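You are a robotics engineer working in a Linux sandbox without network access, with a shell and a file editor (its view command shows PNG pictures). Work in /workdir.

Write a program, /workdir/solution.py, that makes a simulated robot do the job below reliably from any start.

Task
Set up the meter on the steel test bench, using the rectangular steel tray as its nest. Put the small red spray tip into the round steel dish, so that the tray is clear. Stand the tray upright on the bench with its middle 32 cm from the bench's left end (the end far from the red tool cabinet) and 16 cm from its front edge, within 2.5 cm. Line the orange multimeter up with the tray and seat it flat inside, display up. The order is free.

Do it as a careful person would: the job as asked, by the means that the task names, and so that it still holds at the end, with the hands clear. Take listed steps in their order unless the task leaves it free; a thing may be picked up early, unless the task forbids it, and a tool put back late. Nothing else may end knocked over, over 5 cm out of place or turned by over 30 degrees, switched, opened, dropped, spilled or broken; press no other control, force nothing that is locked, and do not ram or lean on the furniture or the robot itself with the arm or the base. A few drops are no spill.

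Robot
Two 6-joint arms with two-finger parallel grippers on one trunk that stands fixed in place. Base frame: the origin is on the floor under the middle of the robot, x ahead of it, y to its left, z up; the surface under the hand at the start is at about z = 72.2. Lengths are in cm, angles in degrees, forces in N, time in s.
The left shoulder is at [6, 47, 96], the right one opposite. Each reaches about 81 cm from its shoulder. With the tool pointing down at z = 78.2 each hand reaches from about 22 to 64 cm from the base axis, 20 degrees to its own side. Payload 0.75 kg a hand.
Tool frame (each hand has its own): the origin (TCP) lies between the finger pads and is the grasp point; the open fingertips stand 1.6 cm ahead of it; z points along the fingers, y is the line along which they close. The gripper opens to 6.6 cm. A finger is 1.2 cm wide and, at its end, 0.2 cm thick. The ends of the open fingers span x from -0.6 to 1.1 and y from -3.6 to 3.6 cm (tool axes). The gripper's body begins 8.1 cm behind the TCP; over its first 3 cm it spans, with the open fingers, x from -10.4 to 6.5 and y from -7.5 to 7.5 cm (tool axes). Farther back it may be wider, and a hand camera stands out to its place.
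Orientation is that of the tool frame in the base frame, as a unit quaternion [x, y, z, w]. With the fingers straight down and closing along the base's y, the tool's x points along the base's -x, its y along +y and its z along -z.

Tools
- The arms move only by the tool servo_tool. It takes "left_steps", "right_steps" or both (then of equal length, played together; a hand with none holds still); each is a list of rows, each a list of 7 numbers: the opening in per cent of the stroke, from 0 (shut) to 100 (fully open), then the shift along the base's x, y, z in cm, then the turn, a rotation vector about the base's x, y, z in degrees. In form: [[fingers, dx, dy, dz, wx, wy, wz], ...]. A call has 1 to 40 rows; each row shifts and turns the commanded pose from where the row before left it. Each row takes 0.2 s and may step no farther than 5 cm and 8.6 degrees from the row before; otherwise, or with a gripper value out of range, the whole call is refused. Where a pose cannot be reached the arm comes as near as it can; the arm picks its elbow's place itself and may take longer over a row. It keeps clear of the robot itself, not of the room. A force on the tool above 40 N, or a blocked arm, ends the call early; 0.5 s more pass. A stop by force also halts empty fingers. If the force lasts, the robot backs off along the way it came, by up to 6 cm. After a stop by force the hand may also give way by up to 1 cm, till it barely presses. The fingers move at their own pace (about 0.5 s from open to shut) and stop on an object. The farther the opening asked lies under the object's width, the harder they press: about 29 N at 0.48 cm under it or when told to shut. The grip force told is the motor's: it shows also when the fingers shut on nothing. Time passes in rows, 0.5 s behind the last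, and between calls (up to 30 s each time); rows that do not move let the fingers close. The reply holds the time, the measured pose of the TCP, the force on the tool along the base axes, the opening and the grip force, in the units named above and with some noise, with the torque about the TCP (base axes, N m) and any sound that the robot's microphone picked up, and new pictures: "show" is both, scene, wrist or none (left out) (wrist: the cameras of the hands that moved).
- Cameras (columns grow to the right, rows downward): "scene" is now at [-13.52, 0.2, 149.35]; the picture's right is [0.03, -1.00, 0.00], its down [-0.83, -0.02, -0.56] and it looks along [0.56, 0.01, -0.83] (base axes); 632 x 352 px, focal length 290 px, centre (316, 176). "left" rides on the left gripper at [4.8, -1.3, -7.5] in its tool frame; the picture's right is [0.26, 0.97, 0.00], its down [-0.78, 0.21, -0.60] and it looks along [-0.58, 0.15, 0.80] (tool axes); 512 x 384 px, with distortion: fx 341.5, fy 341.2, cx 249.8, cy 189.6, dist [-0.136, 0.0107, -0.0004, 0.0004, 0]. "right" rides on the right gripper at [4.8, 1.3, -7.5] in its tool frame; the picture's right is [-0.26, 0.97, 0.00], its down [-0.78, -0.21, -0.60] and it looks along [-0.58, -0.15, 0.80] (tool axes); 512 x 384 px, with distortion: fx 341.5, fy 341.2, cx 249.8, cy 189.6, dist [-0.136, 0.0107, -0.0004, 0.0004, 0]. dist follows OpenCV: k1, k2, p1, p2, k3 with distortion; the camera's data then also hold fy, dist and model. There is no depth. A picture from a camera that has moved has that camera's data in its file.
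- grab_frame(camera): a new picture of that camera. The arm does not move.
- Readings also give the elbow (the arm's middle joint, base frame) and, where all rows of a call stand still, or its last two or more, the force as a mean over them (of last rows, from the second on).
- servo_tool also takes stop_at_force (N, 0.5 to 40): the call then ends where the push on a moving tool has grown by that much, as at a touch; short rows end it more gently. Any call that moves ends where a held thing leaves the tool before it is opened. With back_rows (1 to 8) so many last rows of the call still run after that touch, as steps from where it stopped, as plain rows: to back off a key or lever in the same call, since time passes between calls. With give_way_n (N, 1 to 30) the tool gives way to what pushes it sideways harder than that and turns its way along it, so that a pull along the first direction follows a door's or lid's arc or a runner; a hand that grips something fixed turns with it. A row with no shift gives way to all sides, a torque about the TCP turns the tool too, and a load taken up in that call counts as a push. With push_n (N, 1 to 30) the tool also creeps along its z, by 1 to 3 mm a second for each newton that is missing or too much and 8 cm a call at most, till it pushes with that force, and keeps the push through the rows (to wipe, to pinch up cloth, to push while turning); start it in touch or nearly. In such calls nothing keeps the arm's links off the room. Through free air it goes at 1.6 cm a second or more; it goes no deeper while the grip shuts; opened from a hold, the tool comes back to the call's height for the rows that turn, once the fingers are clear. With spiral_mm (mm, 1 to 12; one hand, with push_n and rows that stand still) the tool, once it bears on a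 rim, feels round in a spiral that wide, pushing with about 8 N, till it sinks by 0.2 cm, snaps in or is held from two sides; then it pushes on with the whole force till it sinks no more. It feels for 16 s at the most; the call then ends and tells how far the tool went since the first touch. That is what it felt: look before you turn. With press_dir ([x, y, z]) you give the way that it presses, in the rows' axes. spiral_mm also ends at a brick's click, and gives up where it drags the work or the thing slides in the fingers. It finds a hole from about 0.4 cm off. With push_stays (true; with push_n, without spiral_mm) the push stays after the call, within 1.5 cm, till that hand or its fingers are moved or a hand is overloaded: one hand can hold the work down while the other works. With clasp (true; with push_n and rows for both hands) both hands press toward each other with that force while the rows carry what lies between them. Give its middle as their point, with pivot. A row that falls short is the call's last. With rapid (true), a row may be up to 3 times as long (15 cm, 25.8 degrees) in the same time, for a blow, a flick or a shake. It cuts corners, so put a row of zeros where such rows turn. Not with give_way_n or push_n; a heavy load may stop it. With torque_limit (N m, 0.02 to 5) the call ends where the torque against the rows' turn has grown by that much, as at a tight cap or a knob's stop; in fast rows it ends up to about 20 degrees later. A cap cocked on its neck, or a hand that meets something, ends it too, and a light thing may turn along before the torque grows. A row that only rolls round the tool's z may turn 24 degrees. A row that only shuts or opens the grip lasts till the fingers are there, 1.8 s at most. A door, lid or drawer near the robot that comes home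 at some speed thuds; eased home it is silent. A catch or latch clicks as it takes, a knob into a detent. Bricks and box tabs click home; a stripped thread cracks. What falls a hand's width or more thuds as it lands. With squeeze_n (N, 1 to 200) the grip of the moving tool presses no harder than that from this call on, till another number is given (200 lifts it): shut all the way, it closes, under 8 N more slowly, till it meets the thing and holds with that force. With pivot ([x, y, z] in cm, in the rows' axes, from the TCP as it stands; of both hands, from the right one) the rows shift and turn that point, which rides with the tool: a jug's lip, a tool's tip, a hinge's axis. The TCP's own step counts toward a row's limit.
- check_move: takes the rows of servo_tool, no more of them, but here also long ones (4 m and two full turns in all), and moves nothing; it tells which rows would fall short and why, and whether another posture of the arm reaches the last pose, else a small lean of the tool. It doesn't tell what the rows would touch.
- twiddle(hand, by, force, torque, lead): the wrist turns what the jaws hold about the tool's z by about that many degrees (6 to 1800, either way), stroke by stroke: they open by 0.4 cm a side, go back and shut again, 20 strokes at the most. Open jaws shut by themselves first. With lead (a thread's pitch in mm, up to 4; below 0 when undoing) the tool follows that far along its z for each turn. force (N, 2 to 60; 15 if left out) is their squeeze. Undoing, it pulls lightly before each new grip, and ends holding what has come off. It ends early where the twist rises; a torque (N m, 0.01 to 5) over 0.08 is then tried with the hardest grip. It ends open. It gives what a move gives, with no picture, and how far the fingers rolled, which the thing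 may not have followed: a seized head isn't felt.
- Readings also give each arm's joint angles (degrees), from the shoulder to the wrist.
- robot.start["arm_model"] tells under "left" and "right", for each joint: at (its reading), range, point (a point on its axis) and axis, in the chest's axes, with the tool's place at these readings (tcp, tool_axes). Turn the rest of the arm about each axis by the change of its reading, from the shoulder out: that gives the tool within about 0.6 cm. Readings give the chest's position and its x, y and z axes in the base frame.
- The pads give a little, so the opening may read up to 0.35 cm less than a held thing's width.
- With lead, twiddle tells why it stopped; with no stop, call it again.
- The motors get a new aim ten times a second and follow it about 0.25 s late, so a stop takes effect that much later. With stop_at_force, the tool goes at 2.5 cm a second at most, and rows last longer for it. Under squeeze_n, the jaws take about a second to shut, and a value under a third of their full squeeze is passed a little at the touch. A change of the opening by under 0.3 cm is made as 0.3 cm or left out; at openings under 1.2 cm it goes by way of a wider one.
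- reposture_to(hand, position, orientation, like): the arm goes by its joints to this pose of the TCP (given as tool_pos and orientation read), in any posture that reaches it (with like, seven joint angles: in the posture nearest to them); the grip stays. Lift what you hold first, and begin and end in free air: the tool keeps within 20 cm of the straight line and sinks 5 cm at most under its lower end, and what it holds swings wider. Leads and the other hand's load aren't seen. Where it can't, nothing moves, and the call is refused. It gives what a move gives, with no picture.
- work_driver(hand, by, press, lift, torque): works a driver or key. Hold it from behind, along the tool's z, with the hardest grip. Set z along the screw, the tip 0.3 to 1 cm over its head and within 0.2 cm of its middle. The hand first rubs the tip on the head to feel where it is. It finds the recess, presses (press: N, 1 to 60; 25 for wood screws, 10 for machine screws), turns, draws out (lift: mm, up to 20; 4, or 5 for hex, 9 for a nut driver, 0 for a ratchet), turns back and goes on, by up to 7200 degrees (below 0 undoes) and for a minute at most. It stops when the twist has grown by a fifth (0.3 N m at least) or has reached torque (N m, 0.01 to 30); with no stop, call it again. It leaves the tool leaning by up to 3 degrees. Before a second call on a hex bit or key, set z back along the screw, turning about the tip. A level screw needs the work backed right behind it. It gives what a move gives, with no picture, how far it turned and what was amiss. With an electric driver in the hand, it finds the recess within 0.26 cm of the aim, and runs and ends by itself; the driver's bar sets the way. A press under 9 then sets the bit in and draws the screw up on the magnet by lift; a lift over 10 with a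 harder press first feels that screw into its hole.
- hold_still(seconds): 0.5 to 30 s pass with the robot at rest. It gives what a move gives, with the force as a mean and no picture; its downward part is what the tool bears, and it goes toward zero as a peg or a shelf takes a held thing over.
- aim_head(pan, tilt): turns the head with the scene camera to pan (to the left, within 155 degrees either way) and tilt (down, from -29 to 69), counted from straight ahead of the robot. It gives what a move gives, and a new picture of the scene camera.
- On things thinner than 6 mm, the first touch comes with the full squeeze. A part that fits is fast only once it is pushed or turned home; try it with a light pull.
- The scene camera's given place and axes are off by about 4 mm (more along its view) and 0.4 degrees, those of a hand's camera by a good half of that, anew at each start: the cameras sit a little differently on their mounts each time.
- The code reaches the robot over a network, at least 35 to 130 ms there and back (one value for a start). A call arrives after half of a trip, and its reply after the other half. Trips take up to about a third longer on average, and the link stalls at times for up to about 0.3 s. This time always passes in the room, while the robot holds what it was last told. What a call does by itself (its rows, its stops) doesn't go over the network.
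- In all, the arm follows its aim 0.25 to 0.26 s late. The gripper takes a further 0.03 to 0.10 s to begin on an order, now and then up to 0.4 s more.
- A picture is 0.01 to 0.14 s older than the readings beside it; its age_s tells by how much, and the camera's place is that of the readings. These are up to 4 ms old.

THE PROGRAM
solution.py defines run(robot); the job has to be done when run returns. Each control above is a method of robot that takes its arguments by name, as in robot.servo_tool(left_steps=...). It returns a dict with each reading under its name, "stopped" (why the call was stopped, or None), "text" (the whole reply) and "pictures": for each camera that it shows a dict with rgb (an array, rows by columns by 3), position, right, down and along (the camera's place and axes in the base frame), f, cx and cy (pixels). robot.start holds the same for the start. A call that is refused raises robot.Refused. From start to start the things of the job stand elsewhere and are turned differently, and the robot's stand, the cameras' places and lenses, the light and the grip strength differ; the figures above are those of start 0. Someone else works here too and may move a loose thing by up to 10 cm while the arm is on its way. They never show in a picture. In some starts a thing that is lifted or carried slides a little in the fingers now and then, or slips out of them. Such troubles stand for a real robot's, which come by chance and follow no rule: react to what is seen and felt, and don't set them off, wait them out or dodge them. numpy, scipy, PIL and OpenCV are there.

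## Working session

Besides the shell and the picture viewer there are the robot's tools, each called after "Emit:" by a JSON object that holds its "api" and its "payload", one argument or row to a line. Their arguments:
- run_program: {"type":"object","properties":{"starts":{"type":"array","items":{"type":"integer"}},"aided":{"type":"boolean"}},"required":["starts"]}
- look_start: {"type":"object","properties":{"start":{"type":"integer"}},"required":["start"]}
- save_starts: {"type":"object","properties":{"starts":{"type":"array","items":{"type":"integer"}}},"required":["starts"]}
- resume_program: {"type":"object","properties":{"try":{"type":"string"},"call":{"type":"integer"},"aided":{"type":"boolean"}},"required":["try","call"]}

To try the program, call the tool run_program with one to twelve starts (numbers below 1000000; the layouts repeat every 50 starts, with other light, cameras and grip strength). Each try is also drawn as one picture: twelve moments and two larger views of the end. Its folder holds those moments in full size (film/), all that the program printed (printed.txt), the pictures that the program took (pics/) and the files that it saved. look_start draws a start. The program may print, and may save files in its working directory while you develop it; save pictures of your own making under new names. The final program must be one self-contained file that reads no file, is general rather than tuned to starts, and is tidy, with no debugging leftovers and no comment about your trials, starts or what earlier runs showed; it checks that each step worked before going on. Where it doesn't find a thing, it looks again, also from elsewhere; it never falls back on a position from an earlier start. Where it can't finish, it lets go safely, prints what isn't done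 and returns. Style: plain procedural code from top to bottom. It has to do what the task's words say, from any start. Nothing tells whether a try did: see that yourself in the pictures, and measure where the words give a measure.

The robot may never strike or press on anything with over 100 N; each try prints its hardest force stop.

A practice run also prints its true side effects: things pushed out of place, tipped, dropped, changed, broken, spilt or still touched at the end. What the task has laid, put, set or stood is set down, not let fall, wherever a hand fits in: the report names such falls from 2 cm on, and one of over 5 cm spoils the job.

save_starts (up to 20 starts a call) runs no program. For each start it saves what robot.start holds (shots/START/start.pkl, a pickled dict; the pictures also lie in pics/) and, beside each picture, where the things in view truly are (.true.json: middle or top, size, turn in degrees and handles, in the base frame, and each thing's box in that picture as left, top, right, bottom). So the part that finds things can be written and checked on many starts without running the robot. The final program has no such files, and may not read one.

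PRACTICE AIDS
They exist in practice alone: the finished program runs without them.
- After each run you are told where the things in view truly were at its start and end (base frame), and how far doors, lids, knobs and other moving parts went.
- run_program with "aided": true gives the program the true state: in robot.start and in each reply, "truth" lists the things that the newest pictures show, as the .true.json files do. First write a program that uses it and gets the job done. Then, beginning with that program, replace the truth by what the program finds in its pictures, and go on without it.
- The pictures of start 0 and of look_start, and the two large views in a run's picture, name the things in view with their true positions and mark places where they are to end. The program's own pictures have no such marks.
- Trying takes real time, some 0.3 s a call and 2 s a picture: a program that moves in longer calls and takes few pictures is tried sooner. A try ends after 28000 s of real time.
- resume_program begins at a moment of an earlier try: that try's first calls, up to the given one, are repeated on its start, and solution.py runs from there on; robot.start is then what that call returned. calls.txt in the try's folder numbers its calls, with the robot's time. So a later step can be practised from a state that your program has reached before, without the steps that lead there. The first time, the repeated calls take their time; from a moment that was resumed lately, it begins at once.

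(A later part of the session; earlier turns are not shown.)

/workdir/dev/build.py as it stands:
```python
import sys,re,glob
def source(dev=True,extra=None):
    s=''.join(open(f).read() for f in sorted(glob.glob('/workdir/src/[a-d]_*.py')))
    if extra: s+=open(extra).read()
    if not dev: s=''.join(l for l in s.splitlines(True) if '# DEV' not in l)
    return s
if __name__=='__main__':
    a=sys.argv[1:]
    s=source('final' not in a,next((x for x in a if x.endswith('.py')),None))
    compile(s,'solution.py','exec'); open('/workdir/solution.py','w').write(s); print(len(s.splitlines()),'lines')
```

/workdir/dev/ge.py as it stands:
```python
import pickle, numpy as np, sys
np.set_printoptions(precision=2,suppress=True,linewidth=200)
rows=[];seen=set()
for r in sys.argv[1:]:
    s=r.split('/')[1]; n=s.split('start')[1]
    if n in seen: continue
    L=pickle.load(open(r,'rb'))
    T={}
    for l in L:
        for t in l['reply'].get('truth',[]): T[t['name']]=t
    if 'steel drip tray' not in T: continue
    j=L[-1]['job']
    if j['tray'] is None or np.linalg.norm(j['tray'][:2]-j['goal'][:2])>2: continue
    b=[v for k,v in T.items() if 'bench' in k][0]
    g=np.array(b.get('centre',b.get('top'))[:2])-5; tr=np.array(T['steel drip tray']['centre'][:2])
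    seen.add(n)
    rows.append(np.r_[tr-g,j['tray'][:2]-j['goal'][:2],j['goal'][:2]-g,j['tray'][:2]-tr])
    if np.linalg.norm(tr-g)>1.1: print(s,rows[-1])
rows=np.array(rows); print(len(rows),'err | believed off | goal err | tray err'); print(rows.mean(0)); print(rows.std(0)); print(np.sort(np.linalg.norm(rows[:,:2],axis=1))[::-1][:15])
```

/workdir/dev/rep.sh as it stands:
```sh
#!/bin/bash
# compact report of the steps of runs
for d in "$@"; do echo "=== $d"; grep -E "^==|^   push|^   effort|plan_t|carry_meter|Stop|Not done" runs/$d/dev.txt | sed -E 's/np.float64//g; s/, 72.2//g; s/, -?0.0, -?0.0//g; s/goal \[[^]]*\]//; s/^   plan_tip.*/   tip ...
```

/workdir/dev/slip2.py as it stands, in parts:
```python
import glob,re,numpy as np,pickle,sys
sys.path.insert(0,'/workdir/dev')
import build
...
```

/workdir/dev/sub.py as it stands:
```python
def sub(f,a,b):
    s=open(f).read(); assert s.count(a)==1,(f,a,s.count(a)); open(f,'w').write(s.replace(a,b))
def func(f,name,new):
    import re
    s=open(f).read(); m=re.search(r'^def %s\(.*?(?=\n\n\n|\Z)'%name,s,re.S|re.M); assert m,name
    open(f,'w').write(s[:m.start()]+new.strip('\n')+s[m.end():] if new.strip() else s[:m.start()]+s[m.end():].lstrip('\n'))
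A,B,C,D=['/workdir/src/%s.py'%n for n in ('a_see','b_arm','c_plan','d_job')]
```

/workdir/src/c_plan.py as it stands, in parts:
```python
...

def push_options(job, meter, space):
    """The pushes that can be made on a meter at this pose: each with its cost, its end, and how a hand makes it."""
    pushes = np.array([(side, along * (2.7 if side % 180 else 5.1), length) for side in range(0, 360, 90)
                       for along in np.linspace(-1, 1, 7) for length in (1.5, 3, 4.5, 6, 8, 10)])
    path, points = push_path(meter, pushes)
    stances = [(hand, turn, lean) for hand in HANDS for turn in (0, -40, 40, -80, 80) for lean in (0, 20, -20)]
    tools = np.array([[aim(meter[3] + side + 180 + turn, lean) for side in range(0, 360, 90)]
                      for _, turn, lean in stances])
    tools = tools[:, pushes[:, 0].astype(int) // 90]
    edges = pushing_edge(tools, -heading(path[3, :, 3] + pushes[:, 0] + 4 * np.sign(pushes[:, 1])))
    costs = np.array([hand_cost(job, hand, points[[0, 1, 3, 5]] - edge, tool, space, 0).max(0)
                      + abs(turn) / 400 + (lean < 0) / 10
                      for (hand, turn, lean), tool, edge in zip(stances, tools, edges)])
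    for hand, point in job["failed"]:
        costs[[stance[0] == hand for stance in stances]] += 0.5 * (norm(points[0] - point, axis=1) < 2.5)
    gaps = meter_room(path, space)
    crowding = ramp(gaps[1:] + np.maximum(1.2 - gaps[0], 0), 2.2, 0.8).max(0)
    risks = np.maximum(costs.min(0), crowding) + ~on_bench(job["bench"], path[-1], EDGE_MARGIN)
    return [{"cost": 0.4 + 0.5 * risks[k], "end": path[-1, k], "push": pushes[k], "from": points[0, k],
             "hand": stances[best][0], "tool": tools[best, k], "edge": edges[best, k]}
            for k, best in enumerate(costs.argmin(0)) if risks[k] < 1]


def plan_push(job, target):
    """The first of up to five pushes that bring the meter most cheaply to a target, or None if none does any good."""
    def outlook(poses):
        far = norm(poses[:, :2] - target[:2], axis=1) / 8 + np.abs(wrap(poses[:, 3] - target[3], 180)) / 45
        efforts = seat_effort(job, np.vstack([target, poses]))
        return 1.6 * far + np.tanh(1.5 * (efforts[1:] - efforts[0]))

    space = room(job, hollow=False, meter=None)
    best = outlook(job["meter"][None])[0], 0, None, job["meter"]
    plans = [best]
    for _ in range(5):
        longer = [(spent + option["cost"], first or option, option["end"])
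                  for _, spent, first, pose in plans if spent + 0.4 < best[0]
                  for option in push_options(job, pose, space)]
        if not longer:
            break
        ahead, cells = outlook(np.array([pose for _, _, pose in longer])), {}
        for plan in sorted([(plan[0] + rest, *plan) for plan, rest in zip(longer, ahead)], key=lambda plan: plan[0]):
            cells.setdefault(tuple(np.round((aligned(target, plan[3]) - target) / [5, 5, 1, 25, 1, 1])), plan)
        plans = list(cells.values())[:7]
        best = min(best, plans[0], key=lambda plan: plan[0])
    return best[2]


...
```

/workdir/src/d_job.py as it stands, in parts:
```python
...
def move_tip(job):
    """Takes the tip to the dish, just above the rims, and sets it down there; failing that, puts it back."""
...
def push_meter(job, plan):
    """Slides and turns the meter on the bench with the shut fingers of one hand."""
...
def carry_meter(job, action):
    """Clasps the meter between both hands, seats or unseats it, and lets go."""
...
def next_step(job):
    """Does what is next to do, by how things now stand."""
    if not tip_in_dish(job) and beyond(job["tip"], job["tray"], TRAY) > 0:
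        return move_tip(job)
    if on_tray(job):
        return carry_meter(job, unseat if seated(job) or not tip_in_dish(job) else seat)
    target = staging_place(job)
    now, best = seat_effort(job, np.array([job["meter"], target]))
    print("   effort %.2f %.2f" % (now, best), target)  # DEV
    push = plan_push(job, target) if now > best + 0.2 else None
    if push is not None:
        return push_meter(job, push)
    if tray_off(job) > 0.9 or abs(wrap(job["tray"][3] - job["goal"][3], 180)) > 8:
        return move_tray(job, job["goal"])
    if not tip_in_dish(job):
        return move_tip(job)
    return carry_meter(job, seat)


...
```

```bash
cd /workdir; cp -r src src_v7; cat > /tmp/e.py <<'E'
import sys; sys.path.insert(0,'/workdir/dev')
from sub import *
sub(C,"def push_options(job, meter, space):","def push_options(job, meter, space, most_risk):")
sub(C,"if risks[k] < 1]","if risks[k] < most_risk]")
sub(C,"def plan_push(job, target):","def plan_push(job, target, most_risk=1.0):")
sub(C,"for option in push_options(job, pose, space)]","for option in push_options(job, pose, space, most_risk)]")
sub(D,"""        return move_tip(job)
    return carry_meter(job, seat)
""","""        return move_tip(job)
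    push = plan_push(job, target, most_risk=1.6) if now > 2 else None
    return carry_meter(job, seat) if push is None else push_meter(job, push)
""")
E
python3 /tmp/e.py && python3 dev/build.py && python3 -c "import solution"
```

```text
1542 lines
```

Emit:
{"api": "run_program", "payload": {
  "starts": [201,284,289,318,312,310,327,328,329,330,331,332],
  "aided": true
}}

```text
start 201: the program ran to its end; ended at 175 s after 65 calls; force stops 0; side effects: none; picture: runs/057_start201/film.png
truly, at the start (base frame, cm): red spray tip middle [47.0, 20.5, 74.0], turned -90.0 degrees; parts dish top [67.1, 14.0, 73.6], turned -113.0 degrees; steel drip tray middle [47.0, 20.5, 73.9], turned -90.0 degrees; the steel test bench top [52.0, 10.0, 72.2], turned -90.0 degrees; orange multimeter middle [38.0, -13.0, 75.0], turned 77.0 degrees; drip tray top [47.0, 20.5, 72.6], turned -90.0 degrees; steel parts dish middle [67.1, 14.0, 74.3], turned -113.0 degrees
truly, at the end (base frame, cm): red spray tip middle [66.4, 15.9, 75.0], turned -40.0 degrees; parts dish top [67.2, 14.1, 73.6], turned -111.0 degrees; steel drip tray middle [46.6, 4.7, 73.9], turned -90.0 degrees; the steel test bench top [52.0, 10.0, 72.2], turned -90.0 degrees; orange multimeter middle [46.6, 4.8, 75.4], turned 91.0 degrees; brass hose nipple middle [37.0, -41.2, 73.9], turned -50.0 degrees; motor shaft middle [42.8, -64.4, 83.5], turned to 0.0 degrees (shut 0.0, open 360.0); brass hose union middle [51.0, -40.9, 73.7], turned -110.0 degrees
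truly, parts that move: motor shaft turns from 0 (shut) to 360 (open) degrees: 0 at the start, 0 to 0 on the way, 0 at the end
TTTTT Done.

start 284: the program ran to its end; ended at 175 s after 64 calls; force stops 0; side effects: none; picture: runs/057_start284/film.png
truly, at the start (base frame, cm): red spray tip middle [37.0, 19.4, 74.0], turned -90.0 degrees; parts dish top [58.3, 8.3, 73.6], turned -13.0 degrees; steel drip tray middle [37.0, 19.4, 73.9], turned -90.0 degrees; the steel test bench top [42.0, 10.0, 72.2], turned -90.0 degrees; orange multimeter middle [28.8, -11.8, 75.0], turned 41.0 degrees; drip tray top [37.0, 19.4, 72.6], turned -90.0 degrees; steel parts dish middle [58.3, 8.3, 74.3], turned -13.0 degrees; black spray gun middle [50.3, -26.3, 73.8], turned -80.0 degrees; black filter housing middle [67.0, -21.0, 76.6], turned -90.0 degrees; brass hose nipple middle [27.0, -41.2, 73.9], turned -50.0 degrees; brass hose union middle [41.0, -42.0, 73.7], turned -110.0 degrees
truly, at the end (base frame, cm): red spray tip middle [57.5, 9.8, 75.0], turned -58.0 degrees; parts dish top [58.3, 8.3, 73.6], turned -13.0 degrees; steel drip tray middle [36.9, 4.7, 73.9], turned -90.0 degrees; the steel test bench top [42.0, 10.0, 72.2], turned -90.0 degrees; orange multimeter middle [36.9, 4.8, 75.4], turned 90.0 degrees; brass hose nipple middle [27.0, -41.2, 73.9], turned -50.0 degrees; motor shaft middle [32.8, -64.4, 83.5], turned to 0.0 degrees (shut 0.0, open 360.0); brass hose union middle [41.0, -42.0, 73.7], turned -110.0 degrees; black spray gun middle [50.3, -26.3, 73.8], turned -80.0 degrees
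truly, parts that move: motor shaft turns from 0 (shut) to 360 (open) degrees: 0 at the start, 0 to 0 on the way, 0 at the end
TTTTT Done.

start 289: the program ran to its end; ended at 209 s after 69 calls; force stops 0; side effects: none; picture: runs/057_start289/film.png
truly, at the start (base frame, cm): red spray tip middle [40.8, 17.0, 74.0], turned -90.0 degrees; parts dish top [60.8, 2.0, 73.6], turned -90.0 degrees; steel drip tray middle [40.8, 17.0, 73.9], turned -90.0 degrees; the steel test bench top [42.0, 10.0, 72.2], turned -90.0 degrees; orange multimeter middle [30.9, -13.4, 75.0], turned 173.0 degrees; drip tray top [40.8, 17.0, 72.6], turned -90.0 degrees; steel parts dish middle [60.8, 2.0, 74.3], turned -90.0 degrees; brass hose nipple middle [27.0, -41.2, 73.9], turned -50.0 degrees; drive isolator middle [73.6, -16.1, 120.9], turned to 0.0 degrees (shut 0.0, open 90.0); black spray gun middle [54.1, -28.7, 73.8], turned -80.0 degrees
truly, at the end (base frame, cm): red spray tip middle [60.2, 3.3, 75.0], turned -30.0 degrees; parts dish top [60.8, 2.0, 73.6], turned -90.0 degrees; steel drip tray middle [36.3, 5.0, 73.9], turned -91.0 degrees; the steel test bench top [42.0, 10.0, 72.2], turned -90.0 degrees; orange multimeter middle [36.2, 5.1, 75.4], turned 90.0 degrees; brass hose nipple middle [27.0, -41.2, 73.9], turned -50.0 degrees; motor shaft middle [32.8, -64.4, 83.5], turned to 0.0 degrees (shut 0.0, open 360.0); brass hose union middle [44.8, -44.4, 73.7], turned -110.0 degrees
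truly, parts that move: drive isolator turns from 0 (shut) to 90 (open) degrees: 0 at the start, 0 to 0 on the way, 0 at the end; motor shaft turns from 0 (shut) to 360 (open) degrees: 0 at the start, 0 to 0 on the way, 0 at the end
FTTTTT Done.

start 318: the program ran to its end; ended at 179 s after 64 calls; force stops 0; side effects: none; picture: runs/057_start318/film.png
truly, at the start (base frame, cm): red spray tip middle [42.0, 20.5, 74.0], turned -90.0 degrees; parts dish top [63.6, 8.9, 73.6], turned -4.0 degrees; steel drip tray middle [42.0, 20.5, 73.9], turned -90.0 degrees; the steel test bench top [47.0, 10.0, 72.2], turned -90.0 degrees; orange multimeter middle [34.4, -15.3, 75.0], turned -89.0 degrees; drip tray top [42.0, 20.5, 72.6], turned -90.0 degrees
truly, at the end (base frame, cm): red spray tip middle [64.4, 8.9, 75.0], turned -28.0 degrees; parts dish top [63.6, 8.9, 73.6], turned -4.0 degrees; steel drip tray middle [41.6, 4.7, 73.9], turned -91.0 degrees; the steel test bench top [47.0, 10.0, 72.2], turned -90.0 degrees; orange multimeter middle [41.8, 4.8, 75.4], turned -90.0 degrees; brass hose nipple middle [32.0, -41.2, 73.9], turned -50.0 degrees; motor shaft middle [37.8, -64.4, 83.5], turned to 0.0 degrees (shut 0.0, open 360.0); brass hose union middle [46.0, -40.8, 73.7], turned -110.0 degrees
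truly, parts that move: motor shaft turns from 0 (shut) to 360 (open) degrees: 0 at the start, 0 to 0 on the way, 0 at the end
TTTTT Done.

start 312: the program ran to its end; ended at 203 s after 72 calls; force stops 0; side effects: none; picture: runs/057_start312/film.png
truly, at the start (base frame, cm): red spray tip middle [37.0, 13.0, 74.0], turned -90.0 degrees; parts dish top [58.1, 1.1, 73.6], turned 2.0 degrees; steel drip tray middle [37.0, 13.0, 73.9], turned -90.0 degrees; the steel test bench top [42.0, 10.0, 72.2], turned -90.0 degrees; orange multimeter middle [31.3, -26.7, 75.0], turned -158.0 degrees; drip tray top [37.0, 13.0, 72.6], turned -90.0 degrees; steel parts dish middle [58.1, 1.1, 74.3], turned 2.0 degrees; brass hose nipple middle [27.0, -41.2, 73.9], turned -50.0 degrees; black spray gun middle [50.3, -32.6, 73.8], turned -80.0 degrees
truly, at the end (base frame, cm): red spray tip middle [57.1, 2.3, 75.0], turned -47.0 degrees; parts dish top [58.1, 1.1, 73.6], turned 2.0 degrees; steel drip tray middle [36.2, 5.0, 73.9], turned -90.0 degrees; the steel test bench top [42.0, 10.0, 72.2], turned -90.0 degrees; orange multimeter middle [36.2, 4.9, 75.4], turned -90.0 degrees; brass hose nipple middle [27.0, -41.2, 73.9], turned -50.0 degrees; motor shaft middle [32.8, -64.4, 83.5], turned to 0.0 degrees (shut 0.0, open 360.0); brass hose union middle [41.0, -48.3, 73.7], turned -110.0 degrees; black spray gun middle [50.3, -32.6, 73.8], turned -80.0 degrees
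truly, parts that move: motor shaft turns from 0 (shut) to 360 (open) degrees: 0 at the start, 0 to 0 on the way, 0 at the end
TTTTTT Done.

start 310: the program ran to its end; ended at 170 s after 61 calls; force stops 0; side effects: none; picture: runs/057_start310/film.png
truly, at the start (base frame, cm): red spray tip middle [40.3, 22.0, 74.0], turned -90.0 degrees; parts dish top [60.3, 7.0, 73.6], turned -90.0 degrees; steel drip tray middle [40.3, 22.0, 73.9], turned -90.0 degrees; the steel test bench top [37.0, 15.0, 72.2], turned -90.0 degrees; orange multimeter middle [40.3, -8.0, 75.0], turned -90.0 degrees; drip tray top [40.3, 22.0, 72.6], turned -90.0 degrees
truly, at the end (base frame, cm): red spray tip middle [60.5, 7.2, 75.0], turned -40.0 degrees; parts dish top [60.3, 7.0, 73.6], turned -90.0 degrees; steel drip tray middle [32.0, 9.7, 73.9], turned -89.0 degrees; the steel test bench top [37.0, 15.0, 72.2], turned -90.0 degrees; orange multimeter middle [32.0, 9.7, 75.4], turned -91.0 degrees; motor shaft middle [27.8, -59.4, 83.5], turned to 0.0 degrees (shut 0.0, open 360.0); brass hose nipple middle [22.0, -36.2, 73.9], turned -50.0 degrees; brass hose union middle [44.3, -39.4, 73.7], turned -110.0 degrees
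truly, parts that move: motor shaft turns from 0 (shut) to 360 (open) degrees: 0 at the start, 0 to 0 on the way, 0 at the end
FTTTT Done.

start 327: the program ran to its end; ended at 151 s after 57 calls; force stops 0; side effects: none; picture: runs/057_start327/film.png
truly, at the start (base frame, cm): red spray tip middle [40.2, 22.0, 74.0], turned -90.0 degrees; parts dish top [57.6, 4.4, 73.6], turned -21.0 degrees; steel drip tray middle [40.2, 22.0, 73.9], turned -90.0 degrees; the steel test bench top [42.0, 15.0, 72.2], turned -90.0 degrees; orange multimeter middle [31.0, -15.5, 75.0], turned -112.0 degrees; drip tray top [40.2, 22.0, 72.6], turned -90.0 degrees; steel parts dish middle [57.6, 4.4, 74.3], turned -21.0 degrees; black spray gun middle [53.5, -23.7, 73.8], turned -80.0 degrees; brass hose nipple middle [27.0, -36.2, 73.9], turned -50.0 degrees; brass hose union middle [44.2, -39.4, 73.7], turned -110.0 degrees; black filter housing middle [70.2, -18.3, 76.6], turned -90.0 degrees
truly, at the end (base frame, cm): red spray tip middle [58.1, 4.2, 75.0], turned -33.0 degrees; parts dish top [57.6, 4.4, 73.6], turned -21.0 degrees; steel drip tray middle [37.1, 10.0, 73.9], turned -89.0 degrees; the steel test bench top [42.0, 15.0, 72.2], turned -90.0 degrees; orange multimeter middle [37.2, 10.0, 75.4], turned -88.0 degrees; motor shaft middle [32.8, -59.4, 83.5], turned to 0.0 degrees (shut 0.0, open 360.0); brass hose nipple middle [27.0, -36.2, 73.9], turned -50.0 degrees; brass hose union middle [44.2, -39.4, 73.7], turned -110.0 degrees
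truly, parts that move: motor shaft turns from 0 (shut) to 360 (open) degrees: 0 at the start, 0 to 0 on the way, 0 at the end
TTTT Done.

start 328: the program ran to its end; ended at 235 s after 81 calls; force stops 0; side effects: none; picture: runs/057_start328/film.png
truly, at the start (base frame, cm): red spray tip middle [42.0, 21.2, 74.0], turned -90.0 degrees; parts dish top [62.9, 12.7, 73.6], turned -102.0 degrees; steel drip tray middle [42.0, 21.2, 73.9], turned -90.0 degrees; the steel test bench top [47.0, 10.0, 72.2], turned -90.0 degrees; orange multimeter middle [35.8, -16.1, 75.0], turned 173.0 degrees; drip tray top [42.0, 21.2, 72.6], turned -90.0 degrees; steel parts dish middle [62.9, 12.7, 74.3], turned -102.0 degrees; brass hose nipple middle [32.0, -41.2, 73.9], turned -50.0 degrees; black spray gun middle [55.3, -24.5, 73.8], turned -80.0 degrees; brass hose union middle [46.0, -40.2, 73.7], turned -110.0 degrees
truly, at the end (base frame, cm): red spray tip middle [63.7, 13.0, 75.0], turned -39.0 degrees; parts dish top [62.9, 12.7, 73.6], turned -102.0 degrees; steel drip tray middle [42.6, 4.1, 73.9], turned -88.0 degrees; the steel test bench top [47.0, 10.0, 72.2], turned -90.0 degrees; orange multimeter middle [42.5, 4.2, 75.4], turned 92.0 degrees; brass hose nipple middle [32.0, -41.2, 73.9], turned -50.0 degrees; motor shaft middle [37.8, -64.4, 83.5], turned to 0.0 degrees (shut 0.0, open 360.0); brass hose union middle [46.0, -40.2, 73.7], turned -110.0 degrees
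truly, parts that move: motor shaft turns from 0 (shut) to 360 (open) degrees: 0 at the start, 0 to 0 on the way, 0 at the end
TTTTTTT Done.

start 329: the program ran to its end; ended at 226 s after 76 calls; force stops 0; side effects: none; picture: runs/057_start329/film.png
truly, at the start (base frame, cm): red spray tip middle [42.2, 17.0, 74.0], turned -90.0 degrees; parts dish top [59.0, -1.4, 73.6], turned -167.0 degrees; steel drip tray middle [42.2, 17.0, 73.9], turned -90.0 degrees; the steel test bench top [42.0, 10.0, 72.2], turned -90.0 degrees; orange multimeter middle [35.7, -13.7, 75.0], turned -159.0 degrees; drip tray top [42.2, 17.0, 72.6], turned -90.0 degrees; steel parts dish middle [59.0, -1.4, 74.3], turned -167.0 degrees
truly, at the end (base frame, cm): red spray tip middle [57.5, -2.6, 75.0], turned -97.0 degrees; parts dish top [59.0, -1.4, 73.6], turned -167.0 degrees; steel drip tray middle [36.8, 4.9, 73.9], turned -91.0 degrees; the steel test bench top [42.0, 10.0, 72.2], turned -90.0 degrees; orange multimeter middle [36.8, 5.0, 75.4], turned -91.0 degrees; brass hose nipple middle [27.0, -41.2, 73.9], turned -50.0 degrees; motor shaft middle [32.8, -64.4, 83.5], turned to 0.0 degrees (shut 0.0, open 360.0); brass hose union middle [46.2, -44.4, 73.7], turned -110.0 degrees
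truly, parts that move: motor shaft turns from 0 (shut) to 360 (open) degrees: 0 at the start, 0 to 0 on the way, 0 at the end
FTTTTTT Done.

start 330: the program ran to its end; ended at 167 s after 63 calls; force stops 0; side effects: none; picture: runs/057_start330/film.png
truly, at the start (base frame, cm): red spray tip middle [37.0, 21.9, 74.0], turned -90.0 degrees; parts dish top [57.3, 18.2, 73.6], turned -162.0 degrees; steel drip tray middle [37.0, 21.9, 73.9], turned -90.0 degrees; the steel test bench top [42.0, 10.0, 72.2], turned -90.0 degrees; orange multimeter middle [30.3, -12.1, 75.0], turned 87.0 degrees; drip tray top [37.0, 21.9, 72.6], turned -90.0 degrees; steel parts dish middle [57.3, 18.2, 74.3], turned -162.0 degrees
truly, at the end (base frame, cm): red spray tip middle [57.7, 17.9, 75.0], turned -64.0 degrees; parts dish top [57.3, 18.2, 73.6], turned -162.0 degrees; steel drip tray middle [37.0, 5.1, 73.9], turned -90.0 degrees; the steel test bench top [42.0, 10.0, 72.2], turned -90.0 degrees; orange multimeter middle [37.1, 5.2, 75.4], turned 89.0 degrees; brass hose nipple middle [27.0, -41.2, 73.9], turned -50.0 degrees; motor shaft middle [32.8, -64.4, 83.5], turned to 0.0 degrees (shut 0.0, open 360.0); brass hose union middle [41.0, -39.5, 73.7], turned -110.0 degrees; black spray gun middle [50.3, -23.8, 73.8], turned -80.0 degrees
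truly, parts that move: motor shaft turns from 0 (shut) to 360 (open) degrees: 0 at the start, 0 to 0 on the way, 0 at the end
TTFTT Done.

start 331: the program ran to its end; ended at 178 s after 65 calls; force stops 0; side effects: none; picture: runs/057_start331/film.png
truly, at the start (base frame, cm): red spray tip middle [42.0, 14.2, 74.0], turned -90.0 degrees; parts dish top [63.4, -5.2, 73.6], turned -164.0 degrees; steel drip tray middle [42.0, 14.2, 73.9], turned -90.0 degrees; the steel test bench top [47.0, 10.0, 72.2], turned -90.0 degrees; orange multimeter middle [36.2, -19.7, 75.0], turned -86.0 degrees; drip tray top [42.0, 14.2, 72.6], turned -90.0 degrees; brass hose nipple middle [32.0, -41.2, 73.9], turned -50.0 degrees; steel parts dish middle [63.4, -5.2, 74.3], turned -164.0 degrees
truly, at the end (base frame, cm): red spray tip middle [62.1, -6.6, 75.0], turned -110.0 degrees; parts dish top [63.4, -5.2, 73.6], turned -164.0 degrees; steel drip tray middle [42.6, 5.0, 73.9], turned -91.0 degrees; the steel test bench top [47.0, 10.0, 72.2], turned -90.0 degrees; orange multimeter middle [42.5, 5.0, 75.4], turned -90.0 degrees; brass hose nipple middle [32.0, -41.2, 73.9], turned -50.0 degrees; motor shaft middle [37.8, -64.4, 83.5], turned to 0.0 degrees (shut 0.0, open 360.0); brass hose union middle [46.0, -47.2, 73.7], turned -110.0 degrees
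truly, parts that move: motor shaft turns from 0 (shut) to 360 (open) degrees: 0 at the start, 0 to 0 on the way, 0 at the end
TTTTT Done.

start 332: the program ran to its end; ended at 148 s after 58 calls; force stops 0; side effects: none; picture: runs/057_start332/film.png
truly, at the start (base frame, cm): red spray tip middle [44.2, 22.0, 74.0], turned -90.0 degrees; parts dish top [62.3, 4.4, 73.6], turned -64.0 degrees; steel drip tray middle [44.2, 22.0, 73.9], turned -90.0 degrees; the steel test bench top [47.0, 15.0, 72.2], turned -90.0 degrees; orange multimeter middle [31.7, -12.3, 75.0], turned 91.0 degrees; drip tray top [44.2, 22.0, 72.6], turned -90.0 degrees; steel parts dish middle [62.3, 4.4, 74.3], turned -64.0 degrees; brass hose nipple middle [32.0, -36.2, 73.9], turned -50.0 degrees
truly, at the end (base frame, cm): red spray tip middle [61.0, 5.7, 75.0], turned -38.0 degrees; parts dish top [62.3, 4.4, 73.6], turned -64.0 degrees; steel drip tray middle [41.4, 9.8, 73.9], turned -91.0 degrees; the steel test bench top [47.0, 15.0, 72.2], turned -90.0 degrees; orange multimeter middle [41.3, 9.9, 75.4], turned 89.0 degrees; motor shaft middle [37.8, -59.4, 83.5], turned to 0.0 degrees (shut 0.0, open 360.0); brass hose nipple middle [32.0, -36.2, 73.9], turned -50.0 degrees; brass hose union middle [48.2, -39.4, 73.7], turned -110.0 degrees
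truly, parts that move: motor shaft turns from 0 (shut) to 360 (open) degrees: 0 at the start, 0 to 0 on the way, 0 at the end
TTTT Done.
```

```bash
cd /workdir; bash dev/rep.sh 057_start289 057_start310 057_start329 057_start330 057_start328; python3 dev/ge.py runs/057_*/log.pkl
```

```text
=== 057_start289

4.4 [] meter [30.8, -13.2, 173.1] tray [40.5, 16.8, 91.9] tip [40.5, 17.0] tray(40.8 17.0 73.9 -90 0) meter(30.9 -13.4 75.0 173 0) effort 10.49 0.38 push right [180. -5.1 3. ] == done False
27.8 [] meter [35.3, -5.4, 171.8] tray [40.5, 16.8, 91.9] tip [40.5, 17.0] tray(40.8 17.0 73.9 -90 0) meter(35.4 -5.5 75.0 172 0) effort 10.45 0.38 push right [180. -5.1 8. ] == done True
58.4 [] meter [28.5, -1.5, 135.3] tray [40.5, 16.8, 91.9] tip [40.5, 17.0] tray(40.8 17.0 73.9 -90 0) meter(28.6 -1.6 75.0 135 0) effort 5.14 0.38 push right [ 0. -5.1 10. ] == done True
85.3 [] meter [32.1, -10.8, 86.9] tray [40.5, 16.8, 91.9] tip [40.5, 17.0] tray(40.8 17.0 73.9 -90 0) meter(32.2 -10.9 75.0 87 0) effort 0.52 0.38 tray left (0, 0, -90, 0) 0.0 == done True
113.1 [] meter [32.1, -10.8, 86.8] tray [35.9, 4.8, 90.5] tip [36.0, 5.0] tray(36.3 5.0 73.9 -91 0) meter(32.2 -10.9 75.0 87 0) effort 0.52 0.37 tip == done True
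148.8 [] meter [32.1, -10.8, 86.8] tray [36.1, 4.9, 89.9] tip [60.9, 3.5] tray(36.3 5.0 73.9 -91 0) meter(32.2 -10.9 75.0 87 0) effort 0.54 0.38 carry_meter [0.54] == done True
208.5 [] meter [36.1, 5.3, 72.7, 449.7, 0.2, 0.3] tray [36.1, 5.2, 89.4] tip [60.9, 3.5] tray(36.3 5.0 73.9 -91 0) meter(36.2 5.1 75.4 90 0)

=== 057_start310

4.7 [] meter [40.2, -7.9, -89.8] tray [40.0, 21.9, 90.1] tip [40.1, 22.0] tray(40.3 22.0 73.9 -90 0) meter(40.3 -8.0 75.0 -90 0) effort 0.78 0.15 push right [90. 0. 10.] == done False
27.0 [] meter [32.0, -13.2, -85.3] tray [40.0, 21.9, 90.1] tip [40.1, 22.0] tray(40.3 22.0 73.9 -90 0) meter(32.0 -13.3 75.0 -85 0) effort 1.50 0.16 push right [0. 0. 4.5] == done True
52.0 [] meter [31.6, -8.9, -85.6] tray [40.0, 21.9, 90.1] tip [40.1, 22.0] tray(40.3 22.0 73.9 -90 0) meter(31.7 -9.0 75.0 -86 0) effort 0.17 0.16 tray left (0, 0, -90, 0) 0.0 == done True
77.8 [] meter [31.6, -8.9, -85.6] tray [31.8, 9.5, 92.1] tip [31.8, 9.5] tray(32.0 9.7 73.9 -89 0) meter(31.7 -9.0 75.0 -86 0) effort 0.17 0.16 tip == done True
113.1 [] meter [31.6, -8.9, -85.6] tray [31.9, 9.6, 90.7] tip [61.3, 7.3] tray(32.0 9.7 73.9 -89 0) meter(31.7 -9.0 75.0 -86 0) effort 0.17 0.16 carry_meter [0.2] == done True
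170.4 [] meter [32.2, 9.7, 72.7, 269.6, 0.2, -0.5] tray [32.0, 9.7, 90.9] tip [61.4, 7.3] tray(32.0 9.7 73.9 -89 0) meter(32.0 9.7 75.4 -91 0)

=== 057_start329

4.6 [] meter [35.6, -13.6, 200.9] tray [42.1, 16.7, 92.2] tip [42.1, 16.9] tray(42.2 17.0 73.9 -90 0) meter(35.7 -13.7 75.0 -159 0) effort 11.37 0.39 push right [180. 5.1 8. ] == done False
24.3 [] meter [37.2, -20.3, 201.0] tray [42.1, 16.7, 92.2] tip [42.1, 16.9] tray(42.2 17.0 73.9 -90 0) meter(37.3 -20.4 75.0 -159 0) effort 32.90 0.39 push right [ 0. 5.1 10. ] == done True
50.1 [] meter [44.1, -13.1, -110.5] tray [42.1, 16.7, 92.2] tip [42.1, 16.9] tray(42.2 17.0 73.9 -90 0) meter(44.2 -13.1 75.0 -111 0) effort 5.32 0.39 push right [90. 1.8 10. ] == done True
81.4 [] meter [34.1, -9.9, -100.6] tray [42.1, 16.7, 92.2] tip [42.1, 16.9] tray(42.2 17.0 73.9 -90 0) meter(34.2 -10.0 75.0 -101 0) effort 0.98 0.39 push right [90. 2.7 4.5] == done True
111.2 [] meter [29.4, -9.2, -91.7] tray [42.1, 16.7, 92.2] tip [42.1, 16.9] tray(42.2 17.0 73.9 -90 0) meter(29.5 -9.2 75.0 -92 0) effort 0.48 0.39 tray left (0, 0, -90, 0) 0.0 == done True
137.4 [] meter [29.4, -9.2, -91.7] tray [36.8, 4.6, 90.1] tip [36.7, 4.9] tray(36.8 4.9 73.9 -91 0) meter(29.5 -9.2 75.0 -92 0) effort 0.48 0.39 tip == done True
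169.9 [] meter [29.4, -9.2, -91.7] tray [36.8, 4.8, 88.9] tip [58.4, -2.6] tray(36.8 4.9 73.9 -91 0) meter(29.5 -9.2 75.0 -92 0) effort 0.48 0.39 carry_meter [0.43] == done True
226.2 [] meter [36.8, 5.0, 72.6, 269.0, 0.1, -0.0] tray [36.7, 4.9, 88.6] tip [58.4, -2.6] tray(36.8 4.9 73.9 -91 0) meter(36.8 5.0 75.4 -91 0)

=== 057_start330

4.7 [] meter [30.3, -12.0, 87.2] tray [36.9, 21.7, 91.2] tip [36.8, 21.9] tray(37.0 21.9 73.9 -90 0) meter(30.3 -12.1 75.0 87 0) effort 0.54 0.38 tray left (0, 0, -90, 0) 0.0 == done True
31.8 [] meter [30.3, -12.0, 87.2] tray [36.9, 4.7, 89.6] tip [36.6, 5.1] tray(37.0 5.1 73.9 -90 0) meter(30.3 -12.1 75.0 87 0) effort 0.54 0.38 tip == done True
63.3 [] meter [30.3, -12.0, 87.1] tray [36.9, 4.8, 89.5] tip [58.5, 18.2] tray(37.0 5.1 73.9 -90 0) meter(30.3 -12.1 75.0 87 0) effort 0.53 0.37 carry_meter [0.52] == done False
86.3 [] meter [29.4, -16.1, 88.0] tray [36.8, 4.9, 89.4] tip [58.5, 18.2] tray(37.0 5.1 73.9 -90 0) meter(29.4 -16.1 75.0 88 0) effort 1.40 0.39 push right [180. 0. 4.5] == done True
109.4 [] meter [29.5, -11.7, 88.5] tray [36.8, 4.9, 89.3] tip [58.5, 18.2] tray(37.0 5.1 73.9 -90 0) meter(29.6 -11.8 75.0 88 0) effort 0.51 0.40 carry_meter [0.49] == done True
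166.7 [] meter [36.9, 5.1, 72.6, 89.3, -0.0, 0.2] tray [36.8, 5.1, 89.5] tip [58.5, 18.2] tray(37.0 5.1 73.9 -90 0) meter(37.1 5.2 75.4 89 0)

=== 057_start328

4.7 [] meter [35.7, -15.9, 172.8] tray [41.7, 21.0, 91.7] tip [41.8, 21.1] tray(42.0 21.2 73.9 -90 0) meter(35.8 -16.1 75.0 173 0) effort 11.17 0.50 push right [90. -2.7 8. ] == done True
31.6 [] meter [37.7, -8.3, 157.6] tray [41.7, 21.0, 91.7] tip [41.7, 21.2] tray(42.0 21.2 73.9 -90 0) meter(37.8 -8.4 75.0 158 0) effort 7.46 0.50 push right [180. -5.1 8. ] == done True
62.5 [] meter [32.2, -3.0, 121.2] tray [41.7, 21.0, 91.7] tip [41.8, 21.2] tray(42.0 21.2 73.9 -90 0) meter(32.3 -3.1 75.0 121 0) effort 2.69 0.51 push left [ 0. -3.4 8. ] == done True
88.6 [] meter [33.8, -10.0, 86.4] tray [41.7, 21.0, 91.7] tip [41.8, 21.2] tray(42.0 21.2 73.9 -90 0) meter(33.9 -10.1 75.0 87 0) effort 0.78 0.47 push right [270. 2.7 1.5] == done True
117.0 [] meter [32.8, -9.9, 89.8] tray [41.7, 21.0, 91.7] tip [41.8, 21.1] tray(42.0 21.2 73.9 -90 0) meter(33.0 -9.9 75.0 90 0) effort 0.55 0.48 tray left (0, 0, -90, 0) 0.0 == done True
142.5 [] meter [32.8, -9.9, 89.8] tray [41.9, 4.4, 90.9] tip [41.7, 4.6] tray(42.1 4.7 73.9 -90 0) meter(33.0 -9.9 75.0 90 0) effort 0.56 0.49 tip == done True
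176.4 [] meter [32.8, -9.9, 89.8] tray [42.4, 4.3, 90.8] tip [64.6, 13.3] tray(42.7 4.5 73.9 -90 0) meter(33.0 -9.9 75.0 90 0) effort 0.55 0.48 carry_meter [0.47] == done True
235.1 [] meter [42.3, 4.3, 72.6, 91.7, 0.1, 0.2] tray [42.4, 4.2, 91.9] tip [64.6, 13.3] tray(42.6 4.1 73.9 -88 0) meter(42.5 4.2 75.4 92 0)

12 err | believed off | goal err | tray err
[-0.16 -0.19  0.1   0.15 -0.4  -0.27 -0.14  0.07]
[0.44 0.26 0.28 0.27 0.22 0.07 0.07 0.07]
[1.08 0.8  0.7  0.63 0.6  0.5  0.5  0.32 0.3  0.22 0.1  0.1 ]
```

View /workdir/runs/057_start328/film.png

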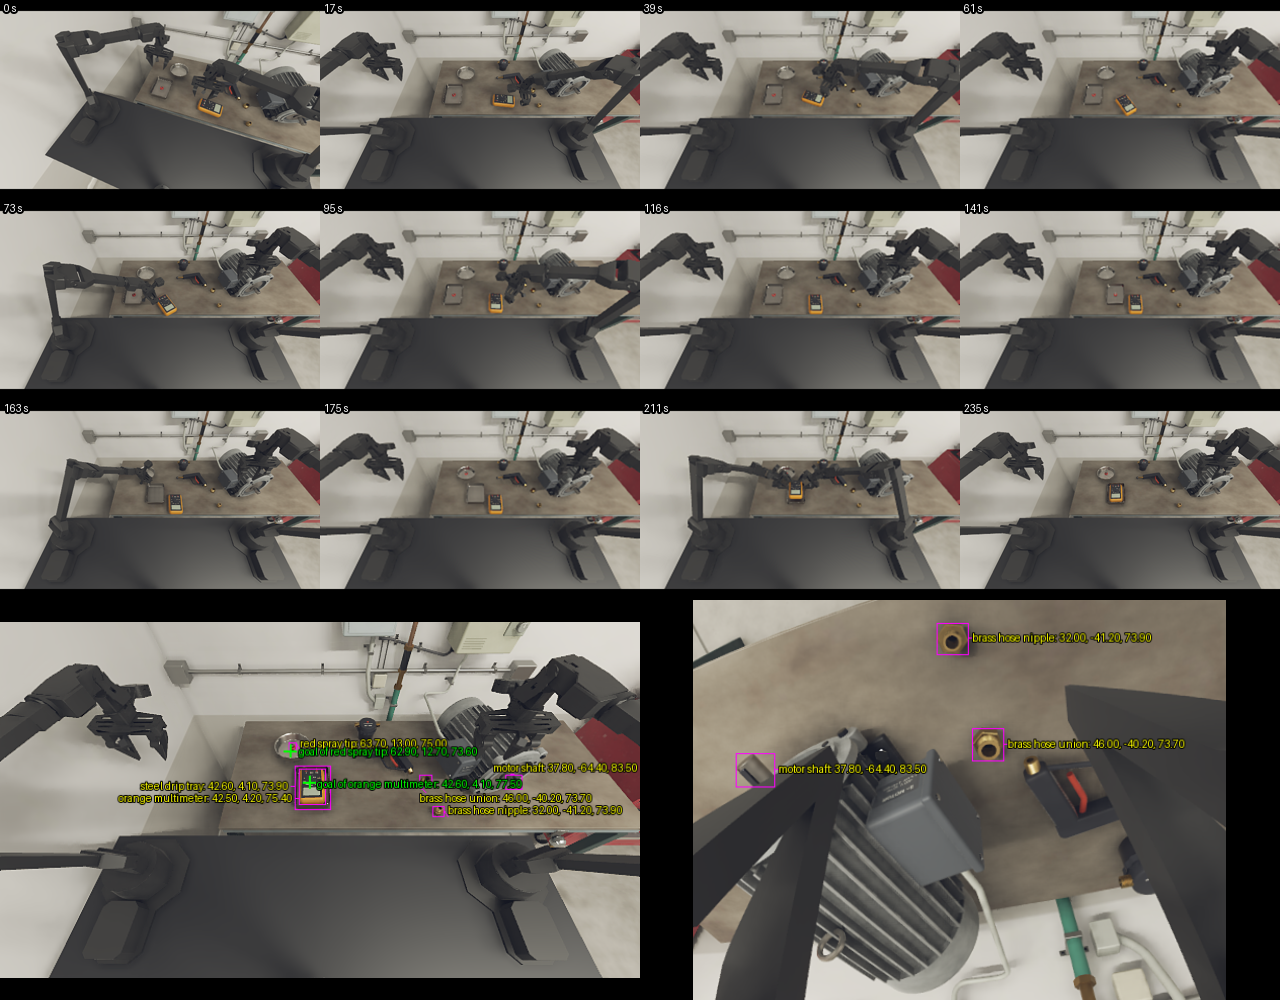

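View /workdir/start0/pics/000_scene.png

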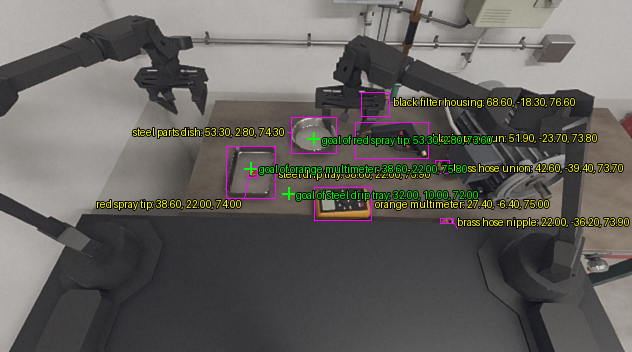

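```bash
cd /workdir; ls start0/pics shots | head -70; cat shots/0/pics/*scene*.true.json 2>/dev/null | head -c 2500; cat dev/ge.py
```

```text
shots:
0
1
10
100
101
102
103
104
105
106
107
108
109
11
110
111
112
113
114
115
116
117
118
119
12
120
121
122
123
124
125
126
127
128
129
13
14
15
16
17
170
171
172
173
174
175
176
177
178
179
18
19
2
20
21
22
23
24
25
26
27
28
29
3
4
5
6
7
8
{"time_s": 0.0, "things": [{"name": "red spray tip", "centre": [38.6, 22.0, 74.0], "size": [2.8, 2.8, 2.9], "yaw": -90.0, "tilt": 0, "foot_top_z": [72.6, 75.5], "box": [248, 167, 257, 177]}, {"name": "parts dish", "top": [53.3, 2.8, 73.6], "size": [9.4, 9.4], "yaw": -103.0}, {"name": "steel drip tray", "centre": [38.6, 22.0, 73.9], "size": [13.0, 18.0, 3.5], "yaw": -90.0, "tilt": 0, "foot_top_z": [72.2, 75.7], "box": [226, 146, 275, 198]}, {"name": "the steel test bench", "top": [37.0, 15.0, 72.2], "size": [40.0, 32.0], "yaw": -90.0}, {"name": "orange multimeter", "centre": [27.4, -6.4, 75.0], "size": [9.8, 16.0, 5.6], "yaw": 5.0, "tilt": 0, "foot_top_z": [72.2, 77.8], "box": [314, 187, 371, 220]}, {"name": "drip tray", "top": [38.6, 22.0, 72.6], "size": [12.4, 17.4], "yaw": -90.0}, {"name": "steel parts dish", "centre": [53.3, 2.8, 74.3], "size": [15.0, 14.6, 4.2], "yaw": -103.0, "tilt": 0, "foot_top_z": [72.2, 76.4], "box": [291, 117, 336, 153]}, {"name": "black spray gun", "centre": [51.9, -23.7, 73.8], "size": [22.3, 14.9, 3.2], "yaw": -80.0, "tilt": 0, "foot_top_z": [72.2, 75.4], "box": [355, 122, 428, 158]}, {"name": "brass hose nipple", "centre": [22.0, -36.2, 73.9], "size": [3.5, 3.0, 3.5], "yaw": -50.0, "tilt": 0, "foot_top_z": [72.2, 75.7], "box": [440, 218, 453, 223]}, {"name": "black filter housing", "centre": [68.6, -18.3, 76.6], "size": [10.6, 8.2, 8.8], "yaw": -90.0, "tilt":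 0, "foot_top_z": [72.2, 80.9], "box": [361, 92, 389, 116]}, {"name": "brass hose union", "centre": [42.6, -39.4, 73.7], "size": [3.9, 3.4, 3.0], "yaw": -110.0, "tilt": 0, "foot_top_z": [72.2, 75.2], "box": [435, 160, 449, 173]}]}import pickle, numpy as np, sys
np.set_printoptions(precision=2,suppress=True,linewidth=200)
rows=[];seen=set()
for r in sys.argv[1:]:
    s=r.split('/')[1]; n=s.split('start')[1]
    if n in seen: continue
    L=pickle.load(open(r,'rb'))
    T={}
    for l in L:
        for t in l['reply'].get('truth',[]): T[t['name']]=t
    if 'steel drip tray' not in T: continue
    j=L[-1]['job']
    if j['tray'] is None or np.linalg.norm(j['tray'][:2]-j['goal'][:2])>2: continue
    b=[v for k,v in T.items() if 'bench' in k][0]
    g=np.array(b.get('centre',b.get('top'))[:2])-5; tr=np.array(T['steel drip tray']['centre'][:2])
    seen.add(n)
    rows.append(np.r_[tr-g,j['tray'][:2]-j['goal'][:2],j['goal'][:2]-g,j['tray'][:2]-tr])
    if np.linalg.norm(tr-g)>1.1: print(s,rows[-1])
rows=np.array(rows); print(len(rows),'err | believed off | goal err | tray err'); print(rows.mean(0)); print(rows.std(0)); print(np.sort(np.linalg.norm(rows[:,:2],axis=1))[::-1][:15])
```

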